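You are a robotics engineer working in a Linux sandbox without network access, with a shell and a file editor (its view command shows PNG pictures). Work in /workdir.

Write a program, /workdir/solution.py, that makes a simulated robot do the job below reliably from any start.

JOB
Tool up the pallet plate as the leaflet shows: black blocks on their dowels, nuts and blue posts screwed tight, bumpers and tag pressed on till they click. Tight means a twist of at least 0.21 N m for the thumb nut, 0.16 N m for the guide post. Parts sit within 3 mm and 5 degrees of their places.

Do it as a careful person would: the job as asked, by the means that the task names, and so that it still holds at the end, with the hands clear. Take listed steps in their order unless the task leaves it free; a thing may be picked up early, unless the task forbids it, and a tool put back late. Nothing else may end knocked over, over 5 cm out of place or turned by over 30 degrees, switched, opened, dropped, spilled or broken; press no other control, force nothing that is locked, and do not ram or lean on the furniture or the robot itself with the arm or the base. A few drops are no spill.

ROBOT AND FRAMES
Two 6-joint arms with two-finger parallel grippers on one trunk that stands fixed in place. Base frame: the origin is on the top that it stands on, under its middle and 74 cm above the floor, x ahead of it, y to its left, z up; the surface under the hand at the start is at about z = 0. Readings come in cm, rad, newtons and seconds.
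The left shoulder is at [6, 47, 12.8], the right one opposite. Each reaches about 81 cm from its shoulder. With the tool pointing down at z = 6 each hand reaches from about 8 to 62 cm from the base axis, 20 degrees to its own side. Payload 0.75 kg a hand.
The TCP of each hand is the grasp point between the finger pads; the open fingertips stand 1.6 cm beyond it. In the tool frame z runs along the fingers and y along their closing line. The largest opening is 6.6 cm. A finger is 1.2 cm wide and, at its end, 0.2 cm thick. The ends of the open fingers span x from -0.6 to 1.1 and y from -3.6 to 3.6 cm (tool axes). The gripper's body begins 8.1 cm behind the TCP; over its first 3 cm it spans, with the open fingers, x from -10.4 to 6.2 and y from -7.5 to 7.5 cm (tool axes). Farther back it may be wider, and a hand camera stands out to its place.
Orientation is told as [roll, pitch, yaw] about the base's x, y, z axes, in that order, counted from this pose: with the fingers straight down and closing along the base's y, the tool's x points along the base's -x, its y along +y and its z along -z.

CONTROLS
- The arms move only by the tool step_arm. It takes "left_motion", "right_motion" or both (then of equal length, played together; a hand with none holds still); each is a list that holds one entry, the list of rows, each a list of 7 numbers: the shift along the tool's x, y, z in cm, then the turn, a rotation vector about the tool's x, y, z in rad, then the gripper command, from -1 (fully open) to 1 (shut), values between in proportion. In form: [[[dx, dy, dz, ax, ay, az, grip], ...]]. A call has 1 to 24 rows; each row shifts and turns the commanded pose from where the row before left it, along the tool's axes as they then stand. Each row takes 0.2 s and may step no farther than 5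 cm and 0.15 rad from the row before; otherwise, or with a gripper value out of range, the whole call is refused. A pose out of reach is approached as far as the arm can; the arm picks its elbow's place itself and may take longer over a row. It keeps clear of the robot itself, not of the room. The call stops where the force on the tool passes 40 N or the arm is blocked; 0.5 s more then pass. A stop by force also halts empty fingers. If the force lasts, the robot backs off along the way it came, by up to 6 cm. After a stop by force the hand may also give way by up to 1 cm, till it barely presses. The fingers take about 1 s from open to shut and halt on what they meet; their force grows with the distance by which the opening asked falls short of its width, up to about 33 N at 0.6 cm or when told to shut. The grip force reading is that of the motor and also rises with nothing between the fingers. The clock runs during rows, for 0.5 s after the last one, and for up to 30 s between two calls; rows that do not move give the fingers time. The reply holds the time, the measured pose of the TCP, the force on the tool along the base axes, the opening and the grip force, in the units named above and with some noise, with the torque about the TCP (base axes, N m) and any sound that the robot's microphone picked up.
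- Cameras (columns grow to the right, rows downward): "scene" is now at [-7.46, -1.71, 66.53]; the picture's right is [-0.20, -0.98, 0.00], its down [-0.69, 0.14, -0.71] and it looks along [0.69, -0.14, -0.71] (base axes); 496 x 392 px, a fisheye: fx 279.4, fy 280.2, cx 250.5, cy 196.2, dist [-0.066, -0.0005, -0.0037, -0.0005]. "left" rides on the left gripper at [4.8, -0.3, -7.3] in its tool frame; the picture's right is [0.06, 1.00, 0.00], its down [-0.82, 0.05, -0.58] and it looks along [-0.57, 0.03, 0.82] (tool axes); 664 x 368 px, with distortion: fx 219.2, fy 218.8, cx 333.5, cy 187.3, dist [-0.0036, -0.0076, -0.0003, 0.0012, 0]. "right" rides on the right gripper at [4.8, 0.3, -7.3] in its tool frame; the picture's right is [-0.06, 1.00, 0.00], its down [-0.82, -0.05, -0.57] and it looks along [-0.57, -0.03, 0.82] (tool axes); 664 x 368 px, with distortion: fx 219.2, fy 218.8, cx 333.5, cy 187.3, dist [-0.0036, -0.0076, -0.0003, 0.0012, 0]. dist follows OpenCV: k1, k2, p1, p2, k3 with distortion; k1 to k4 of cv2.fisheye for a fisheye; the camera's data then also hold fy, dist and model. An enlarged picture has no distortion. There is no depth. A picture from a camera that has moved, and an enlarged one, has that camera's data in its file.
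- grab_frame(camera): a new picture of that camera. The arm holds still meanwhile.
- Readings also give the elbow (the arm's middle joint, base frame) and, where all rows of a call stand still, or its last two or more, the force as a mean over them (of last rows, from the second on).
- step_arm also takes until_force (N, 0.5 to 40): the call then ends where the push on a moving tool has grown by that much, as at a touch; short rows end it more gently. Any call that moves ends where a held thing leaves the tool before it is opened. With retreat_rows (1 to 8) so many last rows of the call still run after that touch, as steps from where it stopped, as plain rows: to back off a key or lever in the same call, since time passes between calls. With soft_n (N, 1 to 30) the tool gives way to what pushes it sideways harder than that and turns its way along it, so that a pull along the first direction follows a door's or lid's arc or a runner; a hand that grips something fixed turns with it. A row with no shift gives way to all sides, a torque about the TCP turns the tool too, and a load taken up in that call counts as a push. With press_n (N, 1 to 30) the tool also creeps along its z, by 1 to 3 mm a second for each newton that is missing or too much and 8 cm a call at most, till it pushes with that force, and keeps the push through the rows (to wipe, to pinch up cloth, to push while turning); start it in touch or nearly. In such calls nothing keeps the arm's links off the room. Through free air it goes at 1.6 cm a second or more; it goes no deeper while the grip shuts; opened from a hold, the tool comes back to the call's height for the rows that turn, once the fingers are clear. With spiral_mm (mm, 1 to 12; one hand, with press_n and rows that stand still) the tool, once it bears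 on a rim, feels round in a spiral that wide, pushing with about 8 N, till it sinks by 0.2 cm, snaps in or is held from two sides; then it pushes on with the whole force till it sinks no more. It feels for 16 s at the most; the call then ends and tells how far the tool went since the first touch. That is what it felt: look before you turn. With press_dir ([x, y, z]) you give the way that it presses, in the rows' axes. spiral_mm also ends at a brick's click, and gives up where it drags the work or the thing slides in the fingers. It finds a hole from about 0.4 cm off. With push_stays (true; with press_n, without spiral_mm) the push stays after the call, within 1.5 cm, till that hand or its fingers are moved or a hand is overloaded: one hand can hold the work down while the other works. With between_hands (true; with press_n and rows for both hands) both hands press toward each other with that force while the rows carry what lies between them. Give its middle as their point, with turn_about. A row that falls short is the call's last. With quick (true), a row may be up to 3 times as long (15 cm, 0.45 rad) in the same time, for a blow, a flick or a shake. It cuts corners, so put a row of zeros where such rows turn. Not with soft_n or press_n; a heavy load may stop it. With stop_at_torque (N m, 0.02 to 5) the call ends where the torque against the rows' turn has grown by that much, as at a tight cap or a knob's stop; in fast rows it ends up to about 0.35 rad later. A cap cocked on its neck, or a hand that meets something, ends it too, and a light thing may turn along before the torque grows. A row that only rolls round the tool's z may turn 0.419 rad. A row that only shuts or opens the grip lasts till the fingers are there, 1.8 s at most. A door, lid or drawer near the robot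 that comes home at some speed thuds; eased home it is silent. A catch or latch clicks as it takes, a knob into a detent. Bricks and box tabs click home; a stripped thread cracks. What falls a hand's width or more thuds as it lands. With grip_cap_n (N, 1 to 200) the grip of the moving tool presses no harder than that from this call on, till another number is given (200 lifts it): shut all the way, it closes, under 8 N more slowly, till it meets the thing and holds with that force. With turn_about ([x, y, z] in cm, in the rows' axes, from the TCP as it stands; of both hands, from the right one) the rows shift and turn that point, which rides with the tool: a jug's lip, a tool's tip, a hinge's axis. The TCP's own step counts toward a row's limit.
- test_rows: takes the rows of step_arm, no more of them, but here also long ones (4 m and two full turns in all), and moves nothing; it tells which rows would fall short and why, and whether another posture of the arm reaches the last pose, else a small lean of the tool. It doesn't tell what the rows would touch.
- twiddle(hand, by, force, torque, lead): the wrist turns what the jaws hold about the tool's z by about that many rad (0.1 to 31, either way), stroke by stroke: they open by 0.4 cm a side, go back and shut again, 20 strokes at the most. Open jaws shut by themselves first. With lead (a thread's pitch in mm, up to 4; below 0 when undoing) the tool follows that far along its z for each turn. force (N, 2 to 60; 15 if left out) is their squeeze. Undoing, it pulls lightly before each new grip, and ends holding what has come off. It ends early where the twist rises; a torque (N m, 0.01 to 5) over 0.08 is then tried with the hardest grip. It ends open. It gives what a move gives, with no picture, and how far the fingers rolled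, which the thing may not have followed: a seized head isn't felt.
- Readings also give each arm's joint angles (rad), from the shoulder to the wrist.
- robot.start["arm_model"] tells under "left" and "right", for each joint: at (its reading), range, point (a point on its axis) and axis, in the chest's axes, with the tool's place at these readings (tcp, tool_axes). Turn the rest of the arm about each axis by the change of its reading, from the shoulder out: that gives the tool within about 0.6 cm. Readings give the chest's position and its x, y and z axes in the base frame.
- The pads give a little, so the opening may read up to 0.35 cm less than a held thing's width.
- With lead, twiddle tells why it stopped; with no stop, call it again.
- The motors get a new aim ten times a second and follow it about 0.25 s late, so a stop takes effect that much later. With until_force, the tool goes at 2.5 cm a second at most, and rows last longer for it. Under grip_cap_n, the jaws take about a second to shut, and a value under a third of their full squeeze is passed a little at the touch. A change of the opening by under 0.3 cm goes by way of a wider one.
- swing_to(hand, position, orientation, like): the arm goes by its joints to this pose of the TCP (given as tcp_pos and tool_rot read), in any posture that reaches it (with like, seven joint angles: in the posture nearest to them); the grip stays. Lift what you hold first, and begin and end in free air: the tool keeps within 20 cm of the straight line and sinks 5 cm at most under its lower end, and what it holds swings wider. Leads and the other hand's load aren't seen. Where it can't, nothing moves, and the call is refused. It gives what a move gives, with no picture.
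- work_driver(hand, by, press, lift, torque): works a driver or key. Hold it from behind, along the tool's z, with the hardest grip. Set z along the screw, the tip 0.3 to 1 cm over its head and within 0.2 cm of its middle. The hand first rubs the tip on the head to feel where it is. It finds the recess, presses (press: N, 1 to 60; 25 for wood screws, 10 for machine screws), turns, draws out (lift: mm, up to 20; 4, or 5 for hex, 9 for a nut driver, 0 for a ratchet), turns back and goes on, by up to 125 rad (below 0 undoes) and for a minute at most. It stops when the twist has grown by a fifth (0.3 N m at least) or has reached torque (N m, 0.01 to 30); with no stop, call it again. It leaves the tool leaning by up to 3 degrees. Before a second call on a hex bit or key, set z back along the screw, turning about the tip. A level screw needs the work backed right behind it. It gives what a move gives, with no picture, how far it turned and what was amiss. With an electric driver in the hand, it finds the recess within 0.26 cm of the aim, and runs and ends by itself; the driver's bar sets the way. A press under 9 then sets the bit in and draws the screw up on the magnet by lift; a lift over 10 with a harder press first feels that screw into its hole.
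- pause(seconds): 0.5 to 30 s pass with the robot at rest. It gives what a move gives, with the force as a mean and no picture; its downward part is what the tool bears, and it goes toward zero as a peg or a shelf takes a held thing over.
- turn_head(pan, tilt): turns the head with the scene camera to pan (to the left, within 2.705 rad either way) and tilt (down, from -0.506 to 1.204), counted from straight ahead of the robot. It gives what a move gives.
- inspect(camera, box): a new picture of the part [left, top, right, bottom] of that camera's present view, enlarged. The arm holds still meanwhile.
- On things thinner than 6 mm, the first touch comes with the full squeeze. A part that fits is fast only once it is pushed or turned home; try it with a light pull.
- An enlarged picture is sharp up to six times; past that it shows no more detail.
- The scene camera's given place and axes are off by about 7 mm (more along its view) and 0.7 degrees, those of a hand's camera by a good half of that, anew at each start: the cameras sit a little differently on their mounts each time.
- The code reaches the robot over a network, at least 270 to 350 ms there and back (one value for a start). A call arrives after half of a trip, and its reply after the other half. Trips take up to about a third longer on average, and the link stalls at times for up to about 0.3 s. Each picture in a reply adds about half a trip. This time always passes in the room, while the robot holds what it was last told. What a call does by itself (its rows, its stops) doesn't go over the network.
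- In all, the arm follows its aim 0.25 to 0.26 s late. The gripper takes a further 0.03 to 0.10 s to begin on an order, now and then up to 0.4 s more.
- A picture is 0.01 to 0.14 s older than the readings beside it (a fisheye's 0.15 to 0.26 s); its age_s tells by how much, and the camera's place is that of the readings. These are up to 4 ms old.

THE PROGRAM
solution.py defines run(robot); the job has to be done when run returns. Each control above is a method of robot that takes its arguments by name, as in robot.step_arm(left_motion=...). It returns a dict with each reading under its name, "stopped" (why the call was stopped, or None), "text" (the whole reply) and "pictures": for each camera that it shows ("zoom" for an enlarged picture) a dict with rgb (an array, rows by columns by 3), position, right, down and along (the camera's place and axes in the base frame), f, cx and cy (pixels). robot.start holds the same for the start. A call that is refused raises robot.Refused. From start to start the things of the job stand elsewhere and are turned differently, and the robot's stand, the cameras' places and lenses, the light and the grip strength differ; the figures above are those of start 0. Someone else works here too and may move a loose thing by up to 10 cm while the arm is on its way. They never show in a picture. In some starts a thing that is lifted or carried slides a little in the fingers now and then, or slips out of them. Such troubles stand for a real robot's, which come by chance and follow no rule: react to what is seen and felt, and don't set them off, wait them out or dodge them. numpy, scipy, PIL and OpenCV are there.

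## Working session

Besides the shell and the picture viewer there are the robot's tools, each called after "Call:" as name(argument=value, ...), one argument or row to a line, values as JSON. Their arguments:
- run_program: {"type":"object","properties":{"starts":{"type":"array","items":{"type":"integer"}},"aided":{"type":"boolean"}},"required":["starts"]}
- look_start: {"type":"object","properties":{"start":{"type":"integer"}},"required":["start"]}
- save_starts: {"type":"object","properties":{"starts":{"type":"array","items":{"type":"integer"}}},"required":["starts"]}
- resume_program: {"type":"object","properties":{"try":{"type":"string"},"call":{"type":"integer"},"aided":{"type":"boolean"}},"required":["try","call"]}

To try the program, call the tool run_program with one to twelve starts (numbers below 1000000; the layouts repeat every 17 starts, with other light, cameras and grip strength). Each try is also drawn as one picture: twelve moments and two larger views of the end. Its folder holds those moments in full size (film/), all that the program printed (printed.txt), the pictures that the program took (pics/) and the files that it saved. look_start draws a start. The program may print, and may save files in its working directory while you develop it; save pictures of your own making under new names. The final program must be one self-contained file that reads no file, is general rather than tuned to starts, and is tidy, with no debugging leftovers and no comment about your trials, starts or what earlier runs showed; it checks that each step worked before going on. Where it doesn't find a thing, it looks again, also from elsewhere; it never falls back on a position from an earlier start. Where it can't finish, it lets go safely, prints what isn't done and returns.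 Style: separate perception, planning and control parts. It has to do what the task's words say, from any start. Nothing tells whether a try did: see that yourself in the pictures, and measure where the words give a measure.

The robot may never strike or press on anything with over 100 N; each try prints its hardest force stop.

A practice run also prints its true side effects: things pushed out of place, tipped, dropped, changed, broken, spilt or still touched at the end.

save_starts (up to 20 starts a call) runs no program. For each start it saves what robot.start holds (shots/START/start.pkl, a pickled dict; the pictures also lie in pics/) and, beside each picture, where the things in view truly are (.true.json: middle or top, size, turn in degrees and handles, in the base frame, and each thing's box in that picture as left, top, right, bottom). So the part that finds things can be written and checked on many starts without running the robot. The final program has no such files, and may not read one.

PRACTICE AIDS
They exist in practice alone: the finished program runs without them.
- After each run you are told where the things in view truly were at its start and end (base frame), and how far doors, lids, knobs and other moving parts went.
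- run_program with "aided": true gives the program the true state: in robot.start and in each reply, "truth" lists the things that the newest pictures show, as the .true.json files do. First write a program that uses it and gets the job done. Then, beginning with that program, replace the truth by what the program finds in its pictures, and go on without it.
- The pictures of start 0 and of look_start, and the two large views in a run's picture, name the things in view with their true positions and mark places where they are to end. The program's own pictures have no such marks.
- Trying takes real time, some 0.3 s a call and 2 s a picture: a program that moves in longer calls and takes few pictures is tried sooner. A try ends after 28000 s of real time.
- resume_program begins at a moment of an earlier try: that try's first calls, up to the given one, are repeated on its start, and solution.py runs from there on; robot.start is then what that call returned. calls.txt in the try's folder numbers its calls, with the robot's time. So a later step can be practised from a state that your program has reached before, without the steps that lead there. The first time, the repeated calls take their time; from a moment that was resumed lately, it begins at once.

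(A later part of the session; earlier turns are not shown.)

```bash
cd /workdir; wc -l dev/src/*.py; cat dev/src/55_plan.py
```

```text
    21 dev/src/00_head.py
   311 dev/src/10_geometry.py
   122 dev/src/20_shapes.py
   205 dev/src/25_world.py
   235 dev/src/30_edges.py
   131 dev/src/40_find.py
   155 dev/src/42_survey.py
    58 dev/src/50_kin.py
    62 dev/src/52_calib.py
   333 dev/src/55_plan.py
   241 dev/src/70_arm.py
    47 dev/src/75_calibrate.py
   330 dev/src/80_hand.py
   226 dev/src/90_job.py
  2477 total


# ======================================================================================
# Planning: grips and ways that keep clear of everything
# ======================================================================================

# Boxes in the tool's frame, as (x, y, z) from and to. A finger's y counts from its pad.
FINGER_BOXES = np.array([[(-0.4, 0, 0.6), (1.1, 0.6, 1.6)], [(-0.7, 0, -0.5), (1.3, 1.05, 0.6)],
                         [(-1.2, 0, -2.0), (1.7, 1.7, -0.5)], [(-1.7, 0, -3.5), (2.1, 2.4, -2.0)],
                         [(-2.5, 0, -8.1), (2.9, 2.7, -3.5)]])
BODY_BOXES = np.array([[(-3.6, -7.5, -14), (3.6, 7.5, -8.1)], [(-10.4, -3.2, -16), (0, 3.2, -8.1)],
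                       [(3, -1.5, -14), (6.3, 1.5, -7.2)], [(3.3, -1.5, -7.2), (5.7, 1.5, -5.9)],
                       [(-4.5, -4.5, -28), (4.5, 4.5, -8.1)]])
BODY_BOUND = np.array([[(-10.4, -7.5, -16), (6.3, 7.5, -8.1)]])


def grip_for(opening):
    return float(np.clip(1 - 2 * opening / OPEN, -1, 1))


def gripper_boxes(opening):
    left = FINGER_BOXES + (0, opening / 2, 0)
    return np.concatenate([left, np.sort(left * (1, -1, 1), axis=1), BODY_BOXES])


def corners_of(boxes):
    return np.vstack([boxes[:, pick, range(3)] for pick in itertools.product((0, 1), repeat=3)])


def gap(points, pose, boxes):
    """How near the points come to boxes that have this pose; below zero where they enter one."""
    local = apply(inverse(pose), points)
    local = local[np.all((local > boxes[:, 0].min(axis=0) - 4) & (local < boxes[:, 1].max(axis=0) + 4), axis=1)]
    outside = np.maximum(boxes[:, 0] - local[:, None], local[:, None] - boxes[:, 1])
    distances = np.linalg.norm(np.maximum(outside, 0), axis=2) + np.minimum(outside.max(axis=2), 0)
    return distances.min(initial=4.0)


def grip_of(handling, hold, yaw, lean=0.0, along=0.0):
    """The tool's pose in the frame of a part that it holds: turned, leaning about its closing line,
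    and moved along the part's side."""
    about_pads = pose_of((along - handling.aside, 0, 0.8)) @ pose_of(turn=(0, lean, 0)) @ pose_of((0, 0, -0.8))
    return upright(0, 0, hold + 0.25 * abs(lean), yaw) @ TOOL_DOWN @ about_pads


def unlikeness(tool, other):
    return np.linalg.norm(twist_of(inverse(tool) @ other) * (0.3, 0.3, 0.3, 1, 1, 1))


def breadth(shape, grip):
    """A part's width between the fingers."""
    return np.ptp(shape.hull @ grip[:3, 1])


def opening_for(shape, grip):
    """The opening of the fingers as they come down round a part."""
    return min(breadth(shape, grip) + 2.0, OPEN)


def leaning(tool, pivot, out, lean):
    """The tool's pose, tipped about a point so that its fingers point more along a level direction."""
    return pose_of(pivot, (out[1] * lean, -out[0] * lean, 0)) @ shifted(tool, -pivot)


def outlook(tool, points):
    """About what share of these points the hand's camera sees past the fingers, the near ones counting most."""
    x, y, _ = apply(inverse(tool), points).T
    weights = 1 / (1 + (x * x + y * y) / 100)
    return weights @ ((x < 6.5) & (x > 0.5 - 0.35 * np.abs(y)) & (np.abs(y) < 16)) / weights.sum()


class Planner:
    """Plans for one arm among the things of the world, but for the part that it handles."""

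    MARGIN = 2.0
    TIGHTEST, AMPLE = -0.2, 0.9
    ELBOW_ROOM = 8.0

    def __init__(self, calibration, world, part=None):
        self.calibration, self.chain, self.world, self.part = calibration, calibration.chain, world, part
        things = [thing for thing in world.parts + world.fixtures if thing is not part]
        self.walls = cloud_of(thing for thing in things if thing.kind in WALLS)
        self.obstacles = cloud_of(thing for thing in things if thing.kind not in WALLS)
        self.everything = np.vstack([self.walls, self.obstacles])

    def outward(self, place):
        return unit(place[:2] - self.chain.shoulder[:2])

    def posture(self, tool):
        """The joint angles, elbow up, off the fence and well inside their ranges, that reach a pose; or None."""
        chain = self.chain
        x, y = self.outward(tool[:3, 3])
        bearing = np.arctan2(y, x)
        roll = wrap(yaw_of(tool @ TOOL_DOWN) - bearing)
        joints = self.calibration.joints(tool, np.array([bearing, 0.3, 1.5, 0, 1.3, -roll]) * chain.handedness)
        if joints is None or np.any(joints < chain.range[:, 0] + 0.1) or np.any(joints > chain.range[:, 1] - 0.1):
            return None
        elbow = apply(inverse(self.world.fixture("fence").pose) @ self.calibration.foot, chain.frames(joints)[1][2])
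        return joints if joints[2] > chain.STRAIGHTEST and elbow[1] < -self.ELBOW_ROOM else None

    def within_reach(self, tool):
        """The pose, with the hand leaning as far as it takes to reach it; or None."""
        place = tool[:3, 3]
        way = np.sign(np.linalg.norm(place[:2] - self.chain.shoulder[:2]) - 35)
        for lean in np.arange(0, 0.8, 0.04):
            pose = leaning(tool, place, self.outward(place), way * lean)
            if self.posture(pose) is not None:
                return pose
        return None

    def foot_gap(self, tool, opening):
        """How far the fingers keep from the space about the arm's foot that the robot keeps them out of."""
        corners = corners_of(gripper_boxes(opening)[:2 * len(FINGER_BOXES)])
        corners = apply(inverse(self.calibration.foot) @ tool, corners)
        return np.maximum(np.linalg.norm(corners[:, :2] - self.chain.shoulder[:2], axis=1) - 10.9, corners[:, 2] - 8).min()

    def room(self, tool, opening, rise=0.0):
        """The gripper's least clearance at a pose and on its way up from there; a little more
        where the whole outline of its body is clear too."""
        near = self.everything[np.linalg.norm(self.everything[:, :2] - tool[:2, 3], axis=1) < 24]
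        boxes = gripper_boxes(opening)
        least = min(apply(tool, corners_of(BODY_BOXES))[:, 2].min() + 0.4, 2.0)
        for height in np.arange(0, rise + 0.1, 2.0):
            least = min(least, gap(near, raised(tool, height), boxes))
            if least < -0.5:
                break
        return least + 0.15 * np.clip(gap(near, tool, BODY_BOUND), -2, 1) * (least > 0.5)

    def free_height(self, tool, opening, load=None):
        """How far a tool has to be raised to pass safely with its load, a shape and its pose."""
        near = self.obstacles[np.linalg.norm(self.obstacles[:, :2] - tool[:2, 3], axis=1) < 26]
        boxes = gripper_boxes(opening)
        for height in range(30):
            pose = raised(tool, height)
            clear = (apply(pose, (0, 0, 1.6))[2] > 1.5 and gap(near, pose, boxes) > self.MARGIN
                     and self.foot_gap(pose, opening) > 1)
            if clear and load is not None:
                shape, grasp = load
                bounds = np.array([[shape.hull.min(axis=0), shape.hull.max(axis=0)]])
                clear = (gap(near, pose @ grasp, bounds) > self.MARGIN - 0.5
                         and apply(pose @ grasp, shape.hull)[:, 2].min() > 1.5)
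            if clear:
                break
        return height

    def lifted_way(self, postures, opening, load):
        """Tool poses from posture to posture, lifted over what lies between."""
        poses = []
        for start, goal in zip(postures, postures[1:]):
            first, last = (self.calibration.tool(joints)[:3, 3] for joints in (start, goal))
            count = int(max(np.linalg.norm((last - first)[:2]) / 1.8, np.abs(goal - start).max() / 0.12)) + 2
            for joints, level in zip(np.linspace(start, goal, count), np.linspace(first[2], last[2], count)):
                pose = self.calibration.tool(joints)
                poses.append(raised(pose, level - pose[2, 3]))
        levels = np.array([pose[2, 3] + self.free_height(pose, opening, load) for pose in poses])
        apart = np.abs(np.arange(len(poses)) - np.arange(len(poses))[:, None])
        levels = np.max(levels - 1.2 * np.maximum(apart - 1, 0), axis=1)
        poses = [raised(pose, level - pose[2, 3]) for pose, level in zip(poses, levels)]
        return [pose if (near := self.within_reach(pose)) is None else near for pose in poses]

    def way(self, start, goal, opening, load=None):
        """The way between two postures. Where the direct one grazes a wall or has to climb high,
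        the wrist rolls first, or last, or out in the open."""
        ends, boxes = [self.calibration.tool(joints) for joints in (start, goal)], gripper_boxes(opening)
        wanted = min(self.MARGIN, *(gap(self.walls, end, boxes) for end in ends)) - 0.3
        out_in_the_open = self.posture(self.facing(upright(24, self.chain.shoulder[1] / 2, 14)))
        routes = []
        for stops in ([], [(goal, start)], [(start, goal)], [(out_in_the_open, start), (out_in_the_open, goal)]):
            postures = [start, *(np.append(arm[:5], wrist[5]) for arm, wrist in stops), goal]
            poses = self.lifted_way(postures, opening, load)
            lack = max(wanted - min(gap(self.walls, pose, boxes) for pose in poses), 0)
            climb = max(max(pose[2, 3] for pose in poses) - max(20, *(end[2, 3] for end in ends)), 0)
            routes.append((-30 * lack - climb - 0.1 * len(poses), poses))
            if lack + climb < 1e-3:
                break
        return best_of(routes)[1] + ends[1:]

    def lookout(self, place, yaw, height):
        """A pose, turned about as wanted, from which the hand's camera looks down on a place."""
        options = []
        choices = itertools.product(wrap(turns(0, 12)), np.linspace(-0.75, 0.75, 11), (0, -5, 5))
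        for cost, turn, lean, side in sorted((abs(t) + 3 * abs(l) + 0.3 * abs(s), t, l, s) for t, l, s in choices):
            if options and -cost < best_of(options)[0]:
                break
            tool = tool_at(*place[:2], height, yaw + turn) @ pose_of((2.5, side, 0))
            tool = leaning(tool, place, self.outward(place), lean)
            climb = self.free_height(tool, OPEN)
            tool = raised(tool, climb)
            room = min(gap(self.walls, tool, gripper_boxes(OPEN)), self.MARGIN)
            if climb < 12 and room > 0 and self.posture(tool) is not None:
                options.append((2 * (room - self.MARGIN) - cost - 0.15 * climb, tool))
        if not options:
            raise Setback("there is no place to look from")
        return best_of(options)[1]

    def grips(self, pose, awkward=False):
        """The ways to take the part where it has this pose, each with its worth. An awkward grip
        may lean, be off the middle or span the part's length."""
        part, shape, handling, options = self.part, self.part.shape, self.part.handling, []
        yaws, leans, shares = turns(min(handling.period, np.pi)), [0], [0]
        if awkward:
            yaws, leans = turns(min(handling.period, np.pi / 2)), np.linspace(-0.75, 0.75, 11)
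            shares = [0, -1, 1] if handling.period else [0]
        for (rank, hold), yaw, lean, share in itertools.product(enumerate(handling.holds), yaws, leans, shares):
            along = share * min(np.max(shape.hull @ (np.cos(yaw), np.sin(yaw), 0)) / 2, 2.5)
            grip = grip_of(handling, hold, yaw, lean, along)
            tool, opening = pose @ grip, opening_for(shape, grip)
            foot_gap = self.foot_gap(tool, opening)
            barred = any(unlikeness(tool, other) < 0.13 for other in part.barred_grips)
            if barred or foot_gap < -1 or breadth(shape, grip) > OPEN - 1.2:
                continue
            room = min(self.room(tool, opening, 6), 0.6 * foot_gap + 0.45)
            posture = self.posture(tool) if room > self.TIGHTEST else None
            if posture is None or self.posture(raised(tool, 3.5)) is None:
                continue
            failures = sum(unlikeness(tool, other) < 0.9 for other in part.failed_grips)
            stretch = max(1.3 - posture[2], 0)
            strain = 0.1 * abs(posture[5]) + 0.3 * rank + 1.2 * abs(lean) + 0.4 * abs(share) + 1.5 * stretch
            options.append((room + min(room - 0.4, 0) - strain - failures, grip))
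        return ranked(options)

    def any_grips(self, pose):
        """The grips for just moving the part, each with its worth, the best first."""
        if self.within_reach(self.facing(pose)) is None:
            return []
        options = self.grips(pose)
        return options if options and options[0][0] > self.AMPLE else self.grips(pose, awkward=True)

    def seating(self, grip, seat, period, screwed=False):
        """The best of the part's poses that a seat allows when it is so held, with its worth; or None."""
        handling, options = self.part.handling, []
        sights = apply(self.world.plate, [piece.middle for piece in PLATE.solids + PLATE.marks])
        for turn in turns(period):
            pose = seat @ upright(0, 0, 0, turn)
            tool = pose @ grip
            posture = self.posture(raised(tool, handling.entry + 2.3))
            room = self.room(tool, breadth(self.part.shape, grip) + 1, 6) if posture is not None or screwed else 0
            if screwed and room < 0.2:
                return None
            if posture is not None and room > self.TIGHTEST:
                roll = posture[5] * self.chain.handedness[5]
                strain = 0.1 * abs(roll) + 0.5 * max(roll - 0.5, 0) * screwed
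                options.append((room - strain + 1.5 * outlook(tool, sights), pose))
        return best_of(options)

    def mounting(self, grip, seat):
        handling = self.part.handling
        return self.seating(grip, seat, handling.period, handling.fastening == "screw")

    def direct_grips(self, pose, seat):
        """The grips on the part at this pose with which it can be mounted too, each with its worth, the best first."""
        if self.posture(self.facing(seat)) is None or self.within_reach(self.facing(pose)) is None:
            return []
        handling, mountings, options = self.part.handling, {}, []
        for awkward in (False,) if handling.fastening == "screw" else (False, True):
            options = []
            for worth, grip in self.grips(pose, awkward):
                key = tuple(np.round(grip[:3].ravel() if handling.period else grip[2], 1))
                if key not in mountings:
                    mountings[key] = self.mounting(grip, seat)
                if mountings[key]:
                    options.append((worth, mountings[key][0], grip))
            if any(worth > self.AMPLE for worth, _, _ in options):
                break
        easiest = max((ease for _, ease, _ in options), default=0)
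        return ranked((worth + 0.6 * (ease - easiest), grip) for worth, ease, grip in options)

    def stands(self, seat, grasp, opening, sights):
        """Poses beside a seat, the best first, from which the camera sees these points past the held part."""
        shape, mount = self.part.shape, self.calibration.mount[:3, 3]
        over = raised(seat, self.part.handling.entry + 2.2) @ inverse(grasp)
        level_axes, options = upright(0, 0, 0, yaw_of(over @ TOOL_DOWN))[:3, :3], []
        for step in itertools.product((-2, 0, 2, 3.5, 5), (0, -4, 4, -6, 6), [0]):
            stand = shifted(over, level_axes @ step)
            climb = self.free_height(stand, opening, (shape, grasp))
            if (stand := self.within_reach(raised(stand, climb))) is not None:
                x, _, z = (apply(inverse(stand), sights) - mount).T
                screens = self.world.others(self.part, 99) + [(shape, stand @ grasp)]
                shown = (x > -0.38 * z) & (x < 0.02 * z) & ~hidden(apply(stand, mount), sights + (0, 0, 0.5), screens, 0.3)
                options.append((10 * shown.mean() - 0.3 * np.linalg.norm(step) - 0.5 * climb, stand))
        return [stand for _, stand in ranked(options)] or [over]

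    def facing(self, pose):
        """A tool just over a pose, with its wrist in the middle of its range."""
        x, y = self.outward(pose[:3, 3])
        return tool_at(*pose[:2, 3], pose[2, 3] + 3, np.arctan2(y, x))

    def free_spots(self, near):
        """Poses where the part may be set down: roomy ones near a place first. Only a part whose
        turn has come may stand on the plate."""
        shape, spots = self.part.shape, []
        due = self.world.undone()[0][0] == self.part.kind
        ample = 5 + 0.6 * shape.height
        for spot in self.world.spots(2, near):
            points = self.everything[np.linalg.norm(self.everything[:, :2] - spot[:2], axis=1) < shape.radius + ample]
            for yaw in turns(0, 12)[:6] if self.part.handling.period else [0]:
                outline = apply(inverse(self.world.plate) @ upright(*spot[:2], 0, yaw), shape.hull)[:, :2]
                pose = upright(*spot[:2], PLATE_TOP * (due and np.all(np.abs(outline) < (9.5, 18.5))), yaw)
                above = apply(inverse(pose), points[points[:, 2] > pose[2, 3] + 0.3])
                clearance = shape.distance(above * (1, 1, 0) + shape.middle).min(initial=ample)
                if clearance > 2.2:
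                    spots.append((3 * clearance - np.linalg.norm(spot[:2] - near), pose))
        return [pose for _, pose in ranked(spots)]


def paced(poses, pace):
    """Poses along a way, one to a row: at most `pace` cm apart, and gentler at both ends."""
    steps = [twist_of(inverse(first) @ second) for first, second in zip(poses, poses[1:])]
    marks = np.cumsum([0] + [max(np.linalg.norm(step[:3]) / pace, np.linalg.norm(step[3:]) / 0.125, 1e-6)
                             for step in steps])
    rows = int(marks[-1] + 0.9) + 2
    speeds = np.minimum(np.minimum(np.arange(rows) + 1, rows - np.arange(rows)) / 3, 1)
    reached = np.interp(np.cumsum(speeds) / speeds.sum() * marks[-1], marks, np.arange(len(marks)))
    legs = np.minimum(reached.astype(int), len(steps) - 1)
    return [poses[leg] @ from_twist(steps[leg] * (where - leg)) for leg, where in zip(legs, reached)]


class Search:
    """Where a peg or hole may lie, counted from where it was seen, after the places tried in vain."""

    STEP = 0.025
    GRID = np.moveaxis(np.mgrid[-18:19, -18:19], 0, -1) * STEP
    CATCH = 0.095

    def __init__(self):
        squares = np.sum(self.GRID ** 2, axis=2)
        self.odds = np.exp(-0.5 * squares / 0.06 ** 2) + 0.05 * np.exp(-0.5 * squares / 0.15 ** 2)

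    def missed(self, place):
        self.odds *= 1 - 0.85 * np.exp(-(np.linalg.norm(self.GRID - place, axis=2) / self.CATCH) ** 4)

    def best(self):
        return self.GRID.reshape(-1, 2)[cv2.GaussianBlur(self.odds, (0, 0), 0.06 / self.STEP).argmax()]
```

```bash
cd /workdir; cat dev/src/80_hand.py
```

```text
# ======================================================================================
# Control: a hand that fetches parts and fits them
# ======================================================================================

def around(part, margin):
    """Points that span a part and so many cm of its surroundings."""
    hull = apply(part.pose, part.shape.hull)
    return np.vstack([hull + (x, y, 0) for x in (-margin, margin) for y in (-margin, margin)])


class Hand:
    """An arm at work in the world. `grasp` is the pose of the held part in the tool's frame."""

    WIDE = [60, 0, 604, 300]
    SURE = 0.35
    ROLL_END = 2.85

    def __init__(self, arm, world):
        self.arm, self.world = arm, world
        self.part = self.grasp = self.width = None
        self.home = tool_at(32, arm.side * 49, 28, 0)

    def planner(self, part=None):
        return Planner(self.arm.calibration, self.world, part or self.part)

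    @property
    def held(self):
        """The pose of the part in the hand."""
        return self.arm.tool @ self.grasp

    def holding_at(self, pose):
        """The tool's pose that gives the held part this one."""
        return pose @ inverse(self.grasp)

    def offset(self, seat):
        """Where the held part's foot is, counted from its seat."""
        return self.held[:3, 3] - seat[:3, 3]

    # Moving about

    def travel(self, goal, opening=None):
        arm, planner = self.arm, self.planner()
        posture = planner.posture(goal)
        if posture is None:
            raise Setback("a pose is out of reach")
        way = planner.way(arm.goal, posture, max(arm.opening, opening or 0), self.part and (self.part.shape, self.grasp))
        if opening is not None:
            arm.grip = grip_for(opening)
        arm.trim[:] = 0
        arm.go(*way, pace=3.0)

    def rise(self, height, pace=1.5):
        planner, start = self.planner(), self.arm.wanted
        poses = [planner.within_reach(raised(start, step)) for step in np.linspace(0, height, int(height) + 2)[1:]]
        self.arm.go(*(pose for pose in poses if pose is not None), pace=pace)

    def park(self):
        if np.linalg.norm(self.arm.tool[:3, 3] - self.home[:3, 3]) > 5:
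            self.travel(self.home, OPEN)

    # Fetching

    def look_round(self, place, yaw, height):
        """Notes the parts that the hand's camera sees about a place."""
        self.travel(self.planner().lookout(place, yaw, height), OPEN)
        view = self.arm.look(self.WIDE)
        keep('round', view)  # dbg
        refresh(view, self.world)
        return view

    def measure(self, part, radius):
        """Finds a part close to where it is believed to be, or strikes it off."""
        view = self.arm.look(points=around(part, radius))
        fit = find_standing(view, part, self.world.others(part), radius)
        show('measure ' + part.kind, view, fit, part.shape, part.pose)  # dbg
        if fit.score < self.SURE:
            self.world.lose(part)
            raise Setback("it is not where it was seen")
        part.pose = upright(*fit.pose[:3, 3], yaw_of(fit.pose))

    def locate(self, part, grip):
        """Looks at a part and its neighbours from above."""
        self.look_round(part.place, yaw_of(part.pose @ grip @ TOOL_DOWN), max(14, part.shape.height + 5))
        self.measure(part, 3.0)

    def can_take(self, part, grip):
        """Asks the robot whether the fingers would get down there, with a little to spare."""
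        planner = self.planner(part)
        tool = shifted(part.pose @ grip, (*-0.15 * planner.outward(part.place), -0.3))
        postures = [joints for height in (6, 4.5, 3, 1.5, 0) if (joints := planner.posture(raised(tool, height))) is not None]
        if postures and self.arm.could_pass(postures, opening_for(part.shape, grip)):
            return True
        part.barred_grips.append(part.pose @ grip)
        return False

    def take(self, part, grip):
        arm, planned = self.arm, part.pose
        hover = raised(planned @ grip, max(part.shape.height - grip[2, 3] + 4.5, 3.5))
        hover = self.planner().within_reach(hover)
        if hover is None:
            raise Setback("it is out of reach")
        self.travel(hover, opening_for(part.shape, grip))
        self.measure(part, 1.5)
        change = twist_of(inverse(planned) @ part.pose)
        if np.linalg.norm(change[:2]) > 1.2 or abs(change[5]) > 0.2:
            raise Setback("it has moved")
        tool = part.pose @ grip
        part.failed_grips.append(tool)
        arm.go(raised(tool, part.shape.height - grip[2, 3] + 2.5), raised(tool, 2.05), pace=1.0)
        arm.poise(raised(tool, 0.75))
        if arm.sink(tool, np.array([0, 0, 0.8]), 0)[-1, 2] > 0.3:
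            raise Setback("the fingers do not get down to it")
        arm.set_opening(0)
        self.part, self.grasp, self.width = part, inverse(arm.tool) @ part.pose, breadth(part.shape, grip)
        self.grasp[1, 3] = 0
        if abs(arm.opening - self.width + 0.1) > 0.4:
            self.release()
            raise Setback("the fingers have not closed on it")
        part.failed_grips.clear()
        self.rise(2.5, pace=1.0)
        self.check_hold()

    def has_lost_hold(self):
        self.arm.settle()
        return self.arm.opening < self.width - 0.5

    def forget(self):
        """Returns the part that is no longer held, with the pose that it last had."""
        part, self.part.pose, self.part = self.part, self.held, None
        return part

    def withdraw(self):
        """Goes straight up and clear of a part that has left the fingers, and takes it to stand below them."""
        part = self.forget()
        part.pose = upright(*part.place[:2], self.world.level(part.place), yaw_of(part.pose))
        self.rise(max(part.place[2] + part.shape.height + 5 - self.arm.tool[2, 3], 1))

    def check_hold(self):
        """Measures how the part sits in the fingers."""
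        arm, part = self.arm, self.part
        if arm.opening < self.width - 0.5:
            raise Setback("it has left the fingers")
        view = arm.look(points=apply(self.held, part.shape.hull), least=170)
        fit = find_held(view, part.shape, self.held, arm.tool)
        show('held ' + part.kind, view, fit, part.shape, self.held)  # dbg
        if fit.score > 0.25:
            self.grasp = inverse(arm.tool) @ fit.pose
        part.pose = self.held
        print('     grasp', self.grasp[:3, 3], np.degrees(self.grasp[:2, 2]).round(1), arm.opening)  # dbg

    def release(self):
        arm, part = self.arm, self.forget()
        arm.add_rest(1)
        arm.set_opening(min(self.width + 1.2, OPEN))
        self.rise(max(part.shape.height - self.grasp[2, 3] + 4.5, 3.5))

    def put_down(self, pose):
        """Stands the held part on the bench or the plate."""
        arm, part = self.arm, self.part
        self.travel(self.holding_at(raised(pose, 2.3)))
        self.check_hold()
        arm.poise(self.holding_at(raised(pose, 0.9)))
        arm.sink(self.holding_at(raised(pose, -0.7)), self.grasp[:3, 3], 1.0)
        if self.offset(pose)[2] > 0.35:
            arm.press(6)
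        if self.offset(pose)[2] > 0.45:
            self.world.fixtures.append(Thing("snag", pose))
            raise Setback("something is in the way where it was to be set down")
        arm.add_ease()
        self.release()
        part.pose = upright(*part.place[:2], pose[2, 3], yaw_of(part.pose))

    def let_go(self):
        """Lowers the held part onto whatever is below it, and opens the fingers."""
        try:
            self.arm.sink(raised(self.arm.tool, -self.held[2, 3] - 1), self.grasp[:3, 3], np.inf)
        finally:
            self.arm.add_ease()
            self.release()

    # Mounting

    def mount(self, seat):
        arm, part, fastening = self.arm, self.part, self.part.handling.fastening
        mounting = self.planner().mounting(inverse(self.grasp), seat)
        if mounting is None:
            raise Setback("it cannot be brought to its seat as it is held")
        seen = self.insert(mounting[1])
        if fastening == "screw":
            self.screw(seen)
        if fastening == "click":
            arm.press(20)
        else:
            arm.add_ease()
        screwed_home = fastening == "screw" and abs(self.offset(seen)[2]) < 0.2
        self.release()
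        if fastening == "click" and not arm.clicked:
            self.press_on(part, seen)
        if not (screwed_home or (fastening == "click" and arm.clicked)):
            self.check_seated(part, seen)
        part.pose, part.mounted = mounting[1], True

    def sight(self, seat, number):
        """Looks at the seat from beside it, with the part out of the way. Returns it as seen from there."""
        arm, part = self.arm, self.part
        targets, pose = self.world.targets(part.shape, seat)
        stands = self.planner().stands(seat, self.grasp, arm.opening, apply(pose, targets.hull))
        self.travel(stands[2 * number % len(stands)])
        self.check_hold()
        arm.settle()
        close, wide = arm.look(points=apply(pose, targets.hull), least=150), arm.look([90, 0, 574, 270])
        seat = find_seat(wide, close, self.world, seat, targets, pose, (part.shape, self.held))
        self.travel(self.holding_at(raised(seat, part.handling.entry + 2.2)))
        return seat

    def insert(self, seat):
        """Taps for the peg or the hole till the part slides down. Returns the seat as it was seen."""
        arm, handling = self.arm, self.part.handling
        search, turn = Search(), 0.0
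        turns_to_try = itertools.cycle([0.018, -0.018, 0, 0.035, -0.035, 0])
        down = min(handling.rest + 0.45, (handling.rest + handling.entry) / 2)
        for tap in range(20):
            if tap % 4 == 0:
                seen = self.sight(seat, tap // 4)
            aim = shifted(seen, (*search.best(), 0)) @ upright(0, 0, 0, turn)
            arm.clicked = False
            arm.poise(self.holding_at(raised(aim, handling.entry + 0.9)))
            track = arm.sink(self.holding_at(raised(aim, -0.3)), self.grasp[:3, 3], handling.entry + 0.3)
            self.check_hold()
            if not arm.clicked and down < self.offset(seen)[2] < handling.entry - 0.2:
                arm.press(15 if handling.fastening == "click" else 10)
                self.check_hold()
            height = self.offset(seen)[2]
            touch = search.best() + track[np.argmax(track[:, 2] < track[-1, 2] + 0.1), :2]
            print('   tap', tap, 'aim', (search.best() * 10).round(1), turn, 'touch', (touch * 10).round(1), 'at', (self.offset(seen) * 10).round(1))  # dbg
            if height < down or (arm.clicked and handling.fastening == "click"):
                return seen
            on_top = height > handling.entry - 0.25
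            if on_top:
                search.missed(touch)
            if handling.period and (tap % 3 == 2 or not on_top):
                turn = next(turns_to_try)
            arm.add_ease()
            arm.go(raised(arm.wanted, handling.entry + 1.2 - height), pace=0.8)
        raise Setback("it does not go onto its seat")

    def press_on(self, part, seat):
        """Presses a part that sits on its peg with the shut fingers till it clicks."""
        arm, tips = self.arm, np.array([0.38, 0, 1.6])
        top = tool_at(*apply(seat, (0, 0, part.shape.height)), yaw_of(arm.wanted @ TOOL_DOWN)) @ pose_of(-tips)
        arm.set_opening(0)
        for force in (22, 30):
            arm.poise(raised(top, 1.2))
            arm.sink(raised(top, -0.3), tips, 0.9)
            arm.press(force)
            arm.go(raised(top, 3.5))
            if arm.clicked:
                break
        arm.set_opening(OPEN)

    def regrip(self, seat):
        """Takes a new, upright grip on a screwed part, with the wrist turned all the way back."""
        arm, handling = self.arm, self.part.handling
        foot = upright(*seat[:2, 3], self.held[2, 3])
        hold = min(handling.holds, key=lambda hold: abs(hold - self.grasp[2, 3]))
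        arm.add_opening(self.width + 0.8)
        arm.trim[:5] -= 0.5 * (arm.joints - arm.goal)[:5]
        arm.add_path([foot @ grip_of(handling, hold, yaw_of(arm.wanted @ TOOL_DOWN))], lead_on=False)
        arm.add_roll(-self.ROLL_END - arm.roll)
        arm.add_opening(0)
        arm.run()
        self.grasp = inverse(arm.tool) @ foot
        if arm.opening < self.width - 0.5:
            raise Setback("it has left the fingers")

    def screw(self, seat):
        """Runs a part down its thread stroke by stroke, and tightens it."""
        arm, axis = self.arm, pose_of(self.held[:3, 3])
        angles = np.arange(0.13, self.ROLL_END - arm.roll, 0.13)
        arm.add_path([axis @ upright(0, 0, 0, -angle) @ inverse(axis) @ arm.wanted for angle in angles], lead_on=False)
        arm.run(stop_at_torque=0.2)
        idle = [arm.twist]
        print('   first stroke', (self.offset(seat) * 10).round(1), arm.twist, arm.reply[arm.hand + '_contact_force'])  # dbg
        for _ in range(14):
            self.regrip(seat)
            arm.add_roll(self.ROLL_END - arm.roll, 0.41 if self.offset(seat)[2] > 0.2 else 0.2)
            arm.run(stop_at_torque=0.15)
            print('   stroke', round(arm.roll, 2), (self.offset(seat) * 10).round(1), self.grasp[:3, 3], arm.twist, arm.reply[arm.hand + '_contact_force'], arm.reply['t'])  # dbg
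            if not arm.reply["stopped"] and arm.twist < np.median(idle) + 0.12:
                idle.append(arm.twist)
            elif self.tighten(seat, np.median(idle)):
                self.check_hold()
                return
        raise Setback("it does not get tight")

    def tighten(self, seat, idle):
        """Turns on slowly till the twist is well over the one asked, or the fingers slip.
        `idle` is the reading while the part turns freely."""
        arm, tight = self.arm, self.part.handling.tight
        most = 0
        for _ in range(3):
            self.regrip(seat)
            twists = [0]
            while arm.roll < self.ROLL_END - 0.15 and most < 1.4 * tight:
                arm.add_roll(0.12, 0.045)
                arm.add_rest(2)
                arm.run()
                arm.expect_free_air()
                twists.append(arm.twist - idle)
                most = max(most, twists[-1])
                if max(twists) > 0.1 and len(twists) - np.argmax(twists) > 4:
                    break
            print('   tighten', np.round(twists, 2), 'idle', idle, (self.offset(seat) * 10).round(1), arm.opening)  # dbg
            if most >= 1.4 * tight or max(twists) < 0.1:
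                break
        return most > 1.05 * tight

    def check_seated(self, part, seat):
        arm = self.arm
        for _ in range(2):
            view = arm.look(points=apply(seat, part.shape.hull), least=250)
            fit = fit_shape([view], part.shape, seat, np.r_[[0.3] * 3, [0.02] * 3],
                            others=self.world.others(part), reach=view.focal / 40)
            show('seated', view, fit, part.shape, seat)  # dbg
            if fit.score > self.SURE and np.linalg.norm(fit.pose[:3, 3] - seat[:3, 3]) < 0.4 and tilt_of(fit.pose) < 0.08:
                return
            self.travel(self.planner().lookout(seat[:3, 3], yaw_of(arm.wanted @ TOOL_DOWN) + 1, arm.wanted[2, 3] + 2))
        raise Setback("it is not seen in its place")
```

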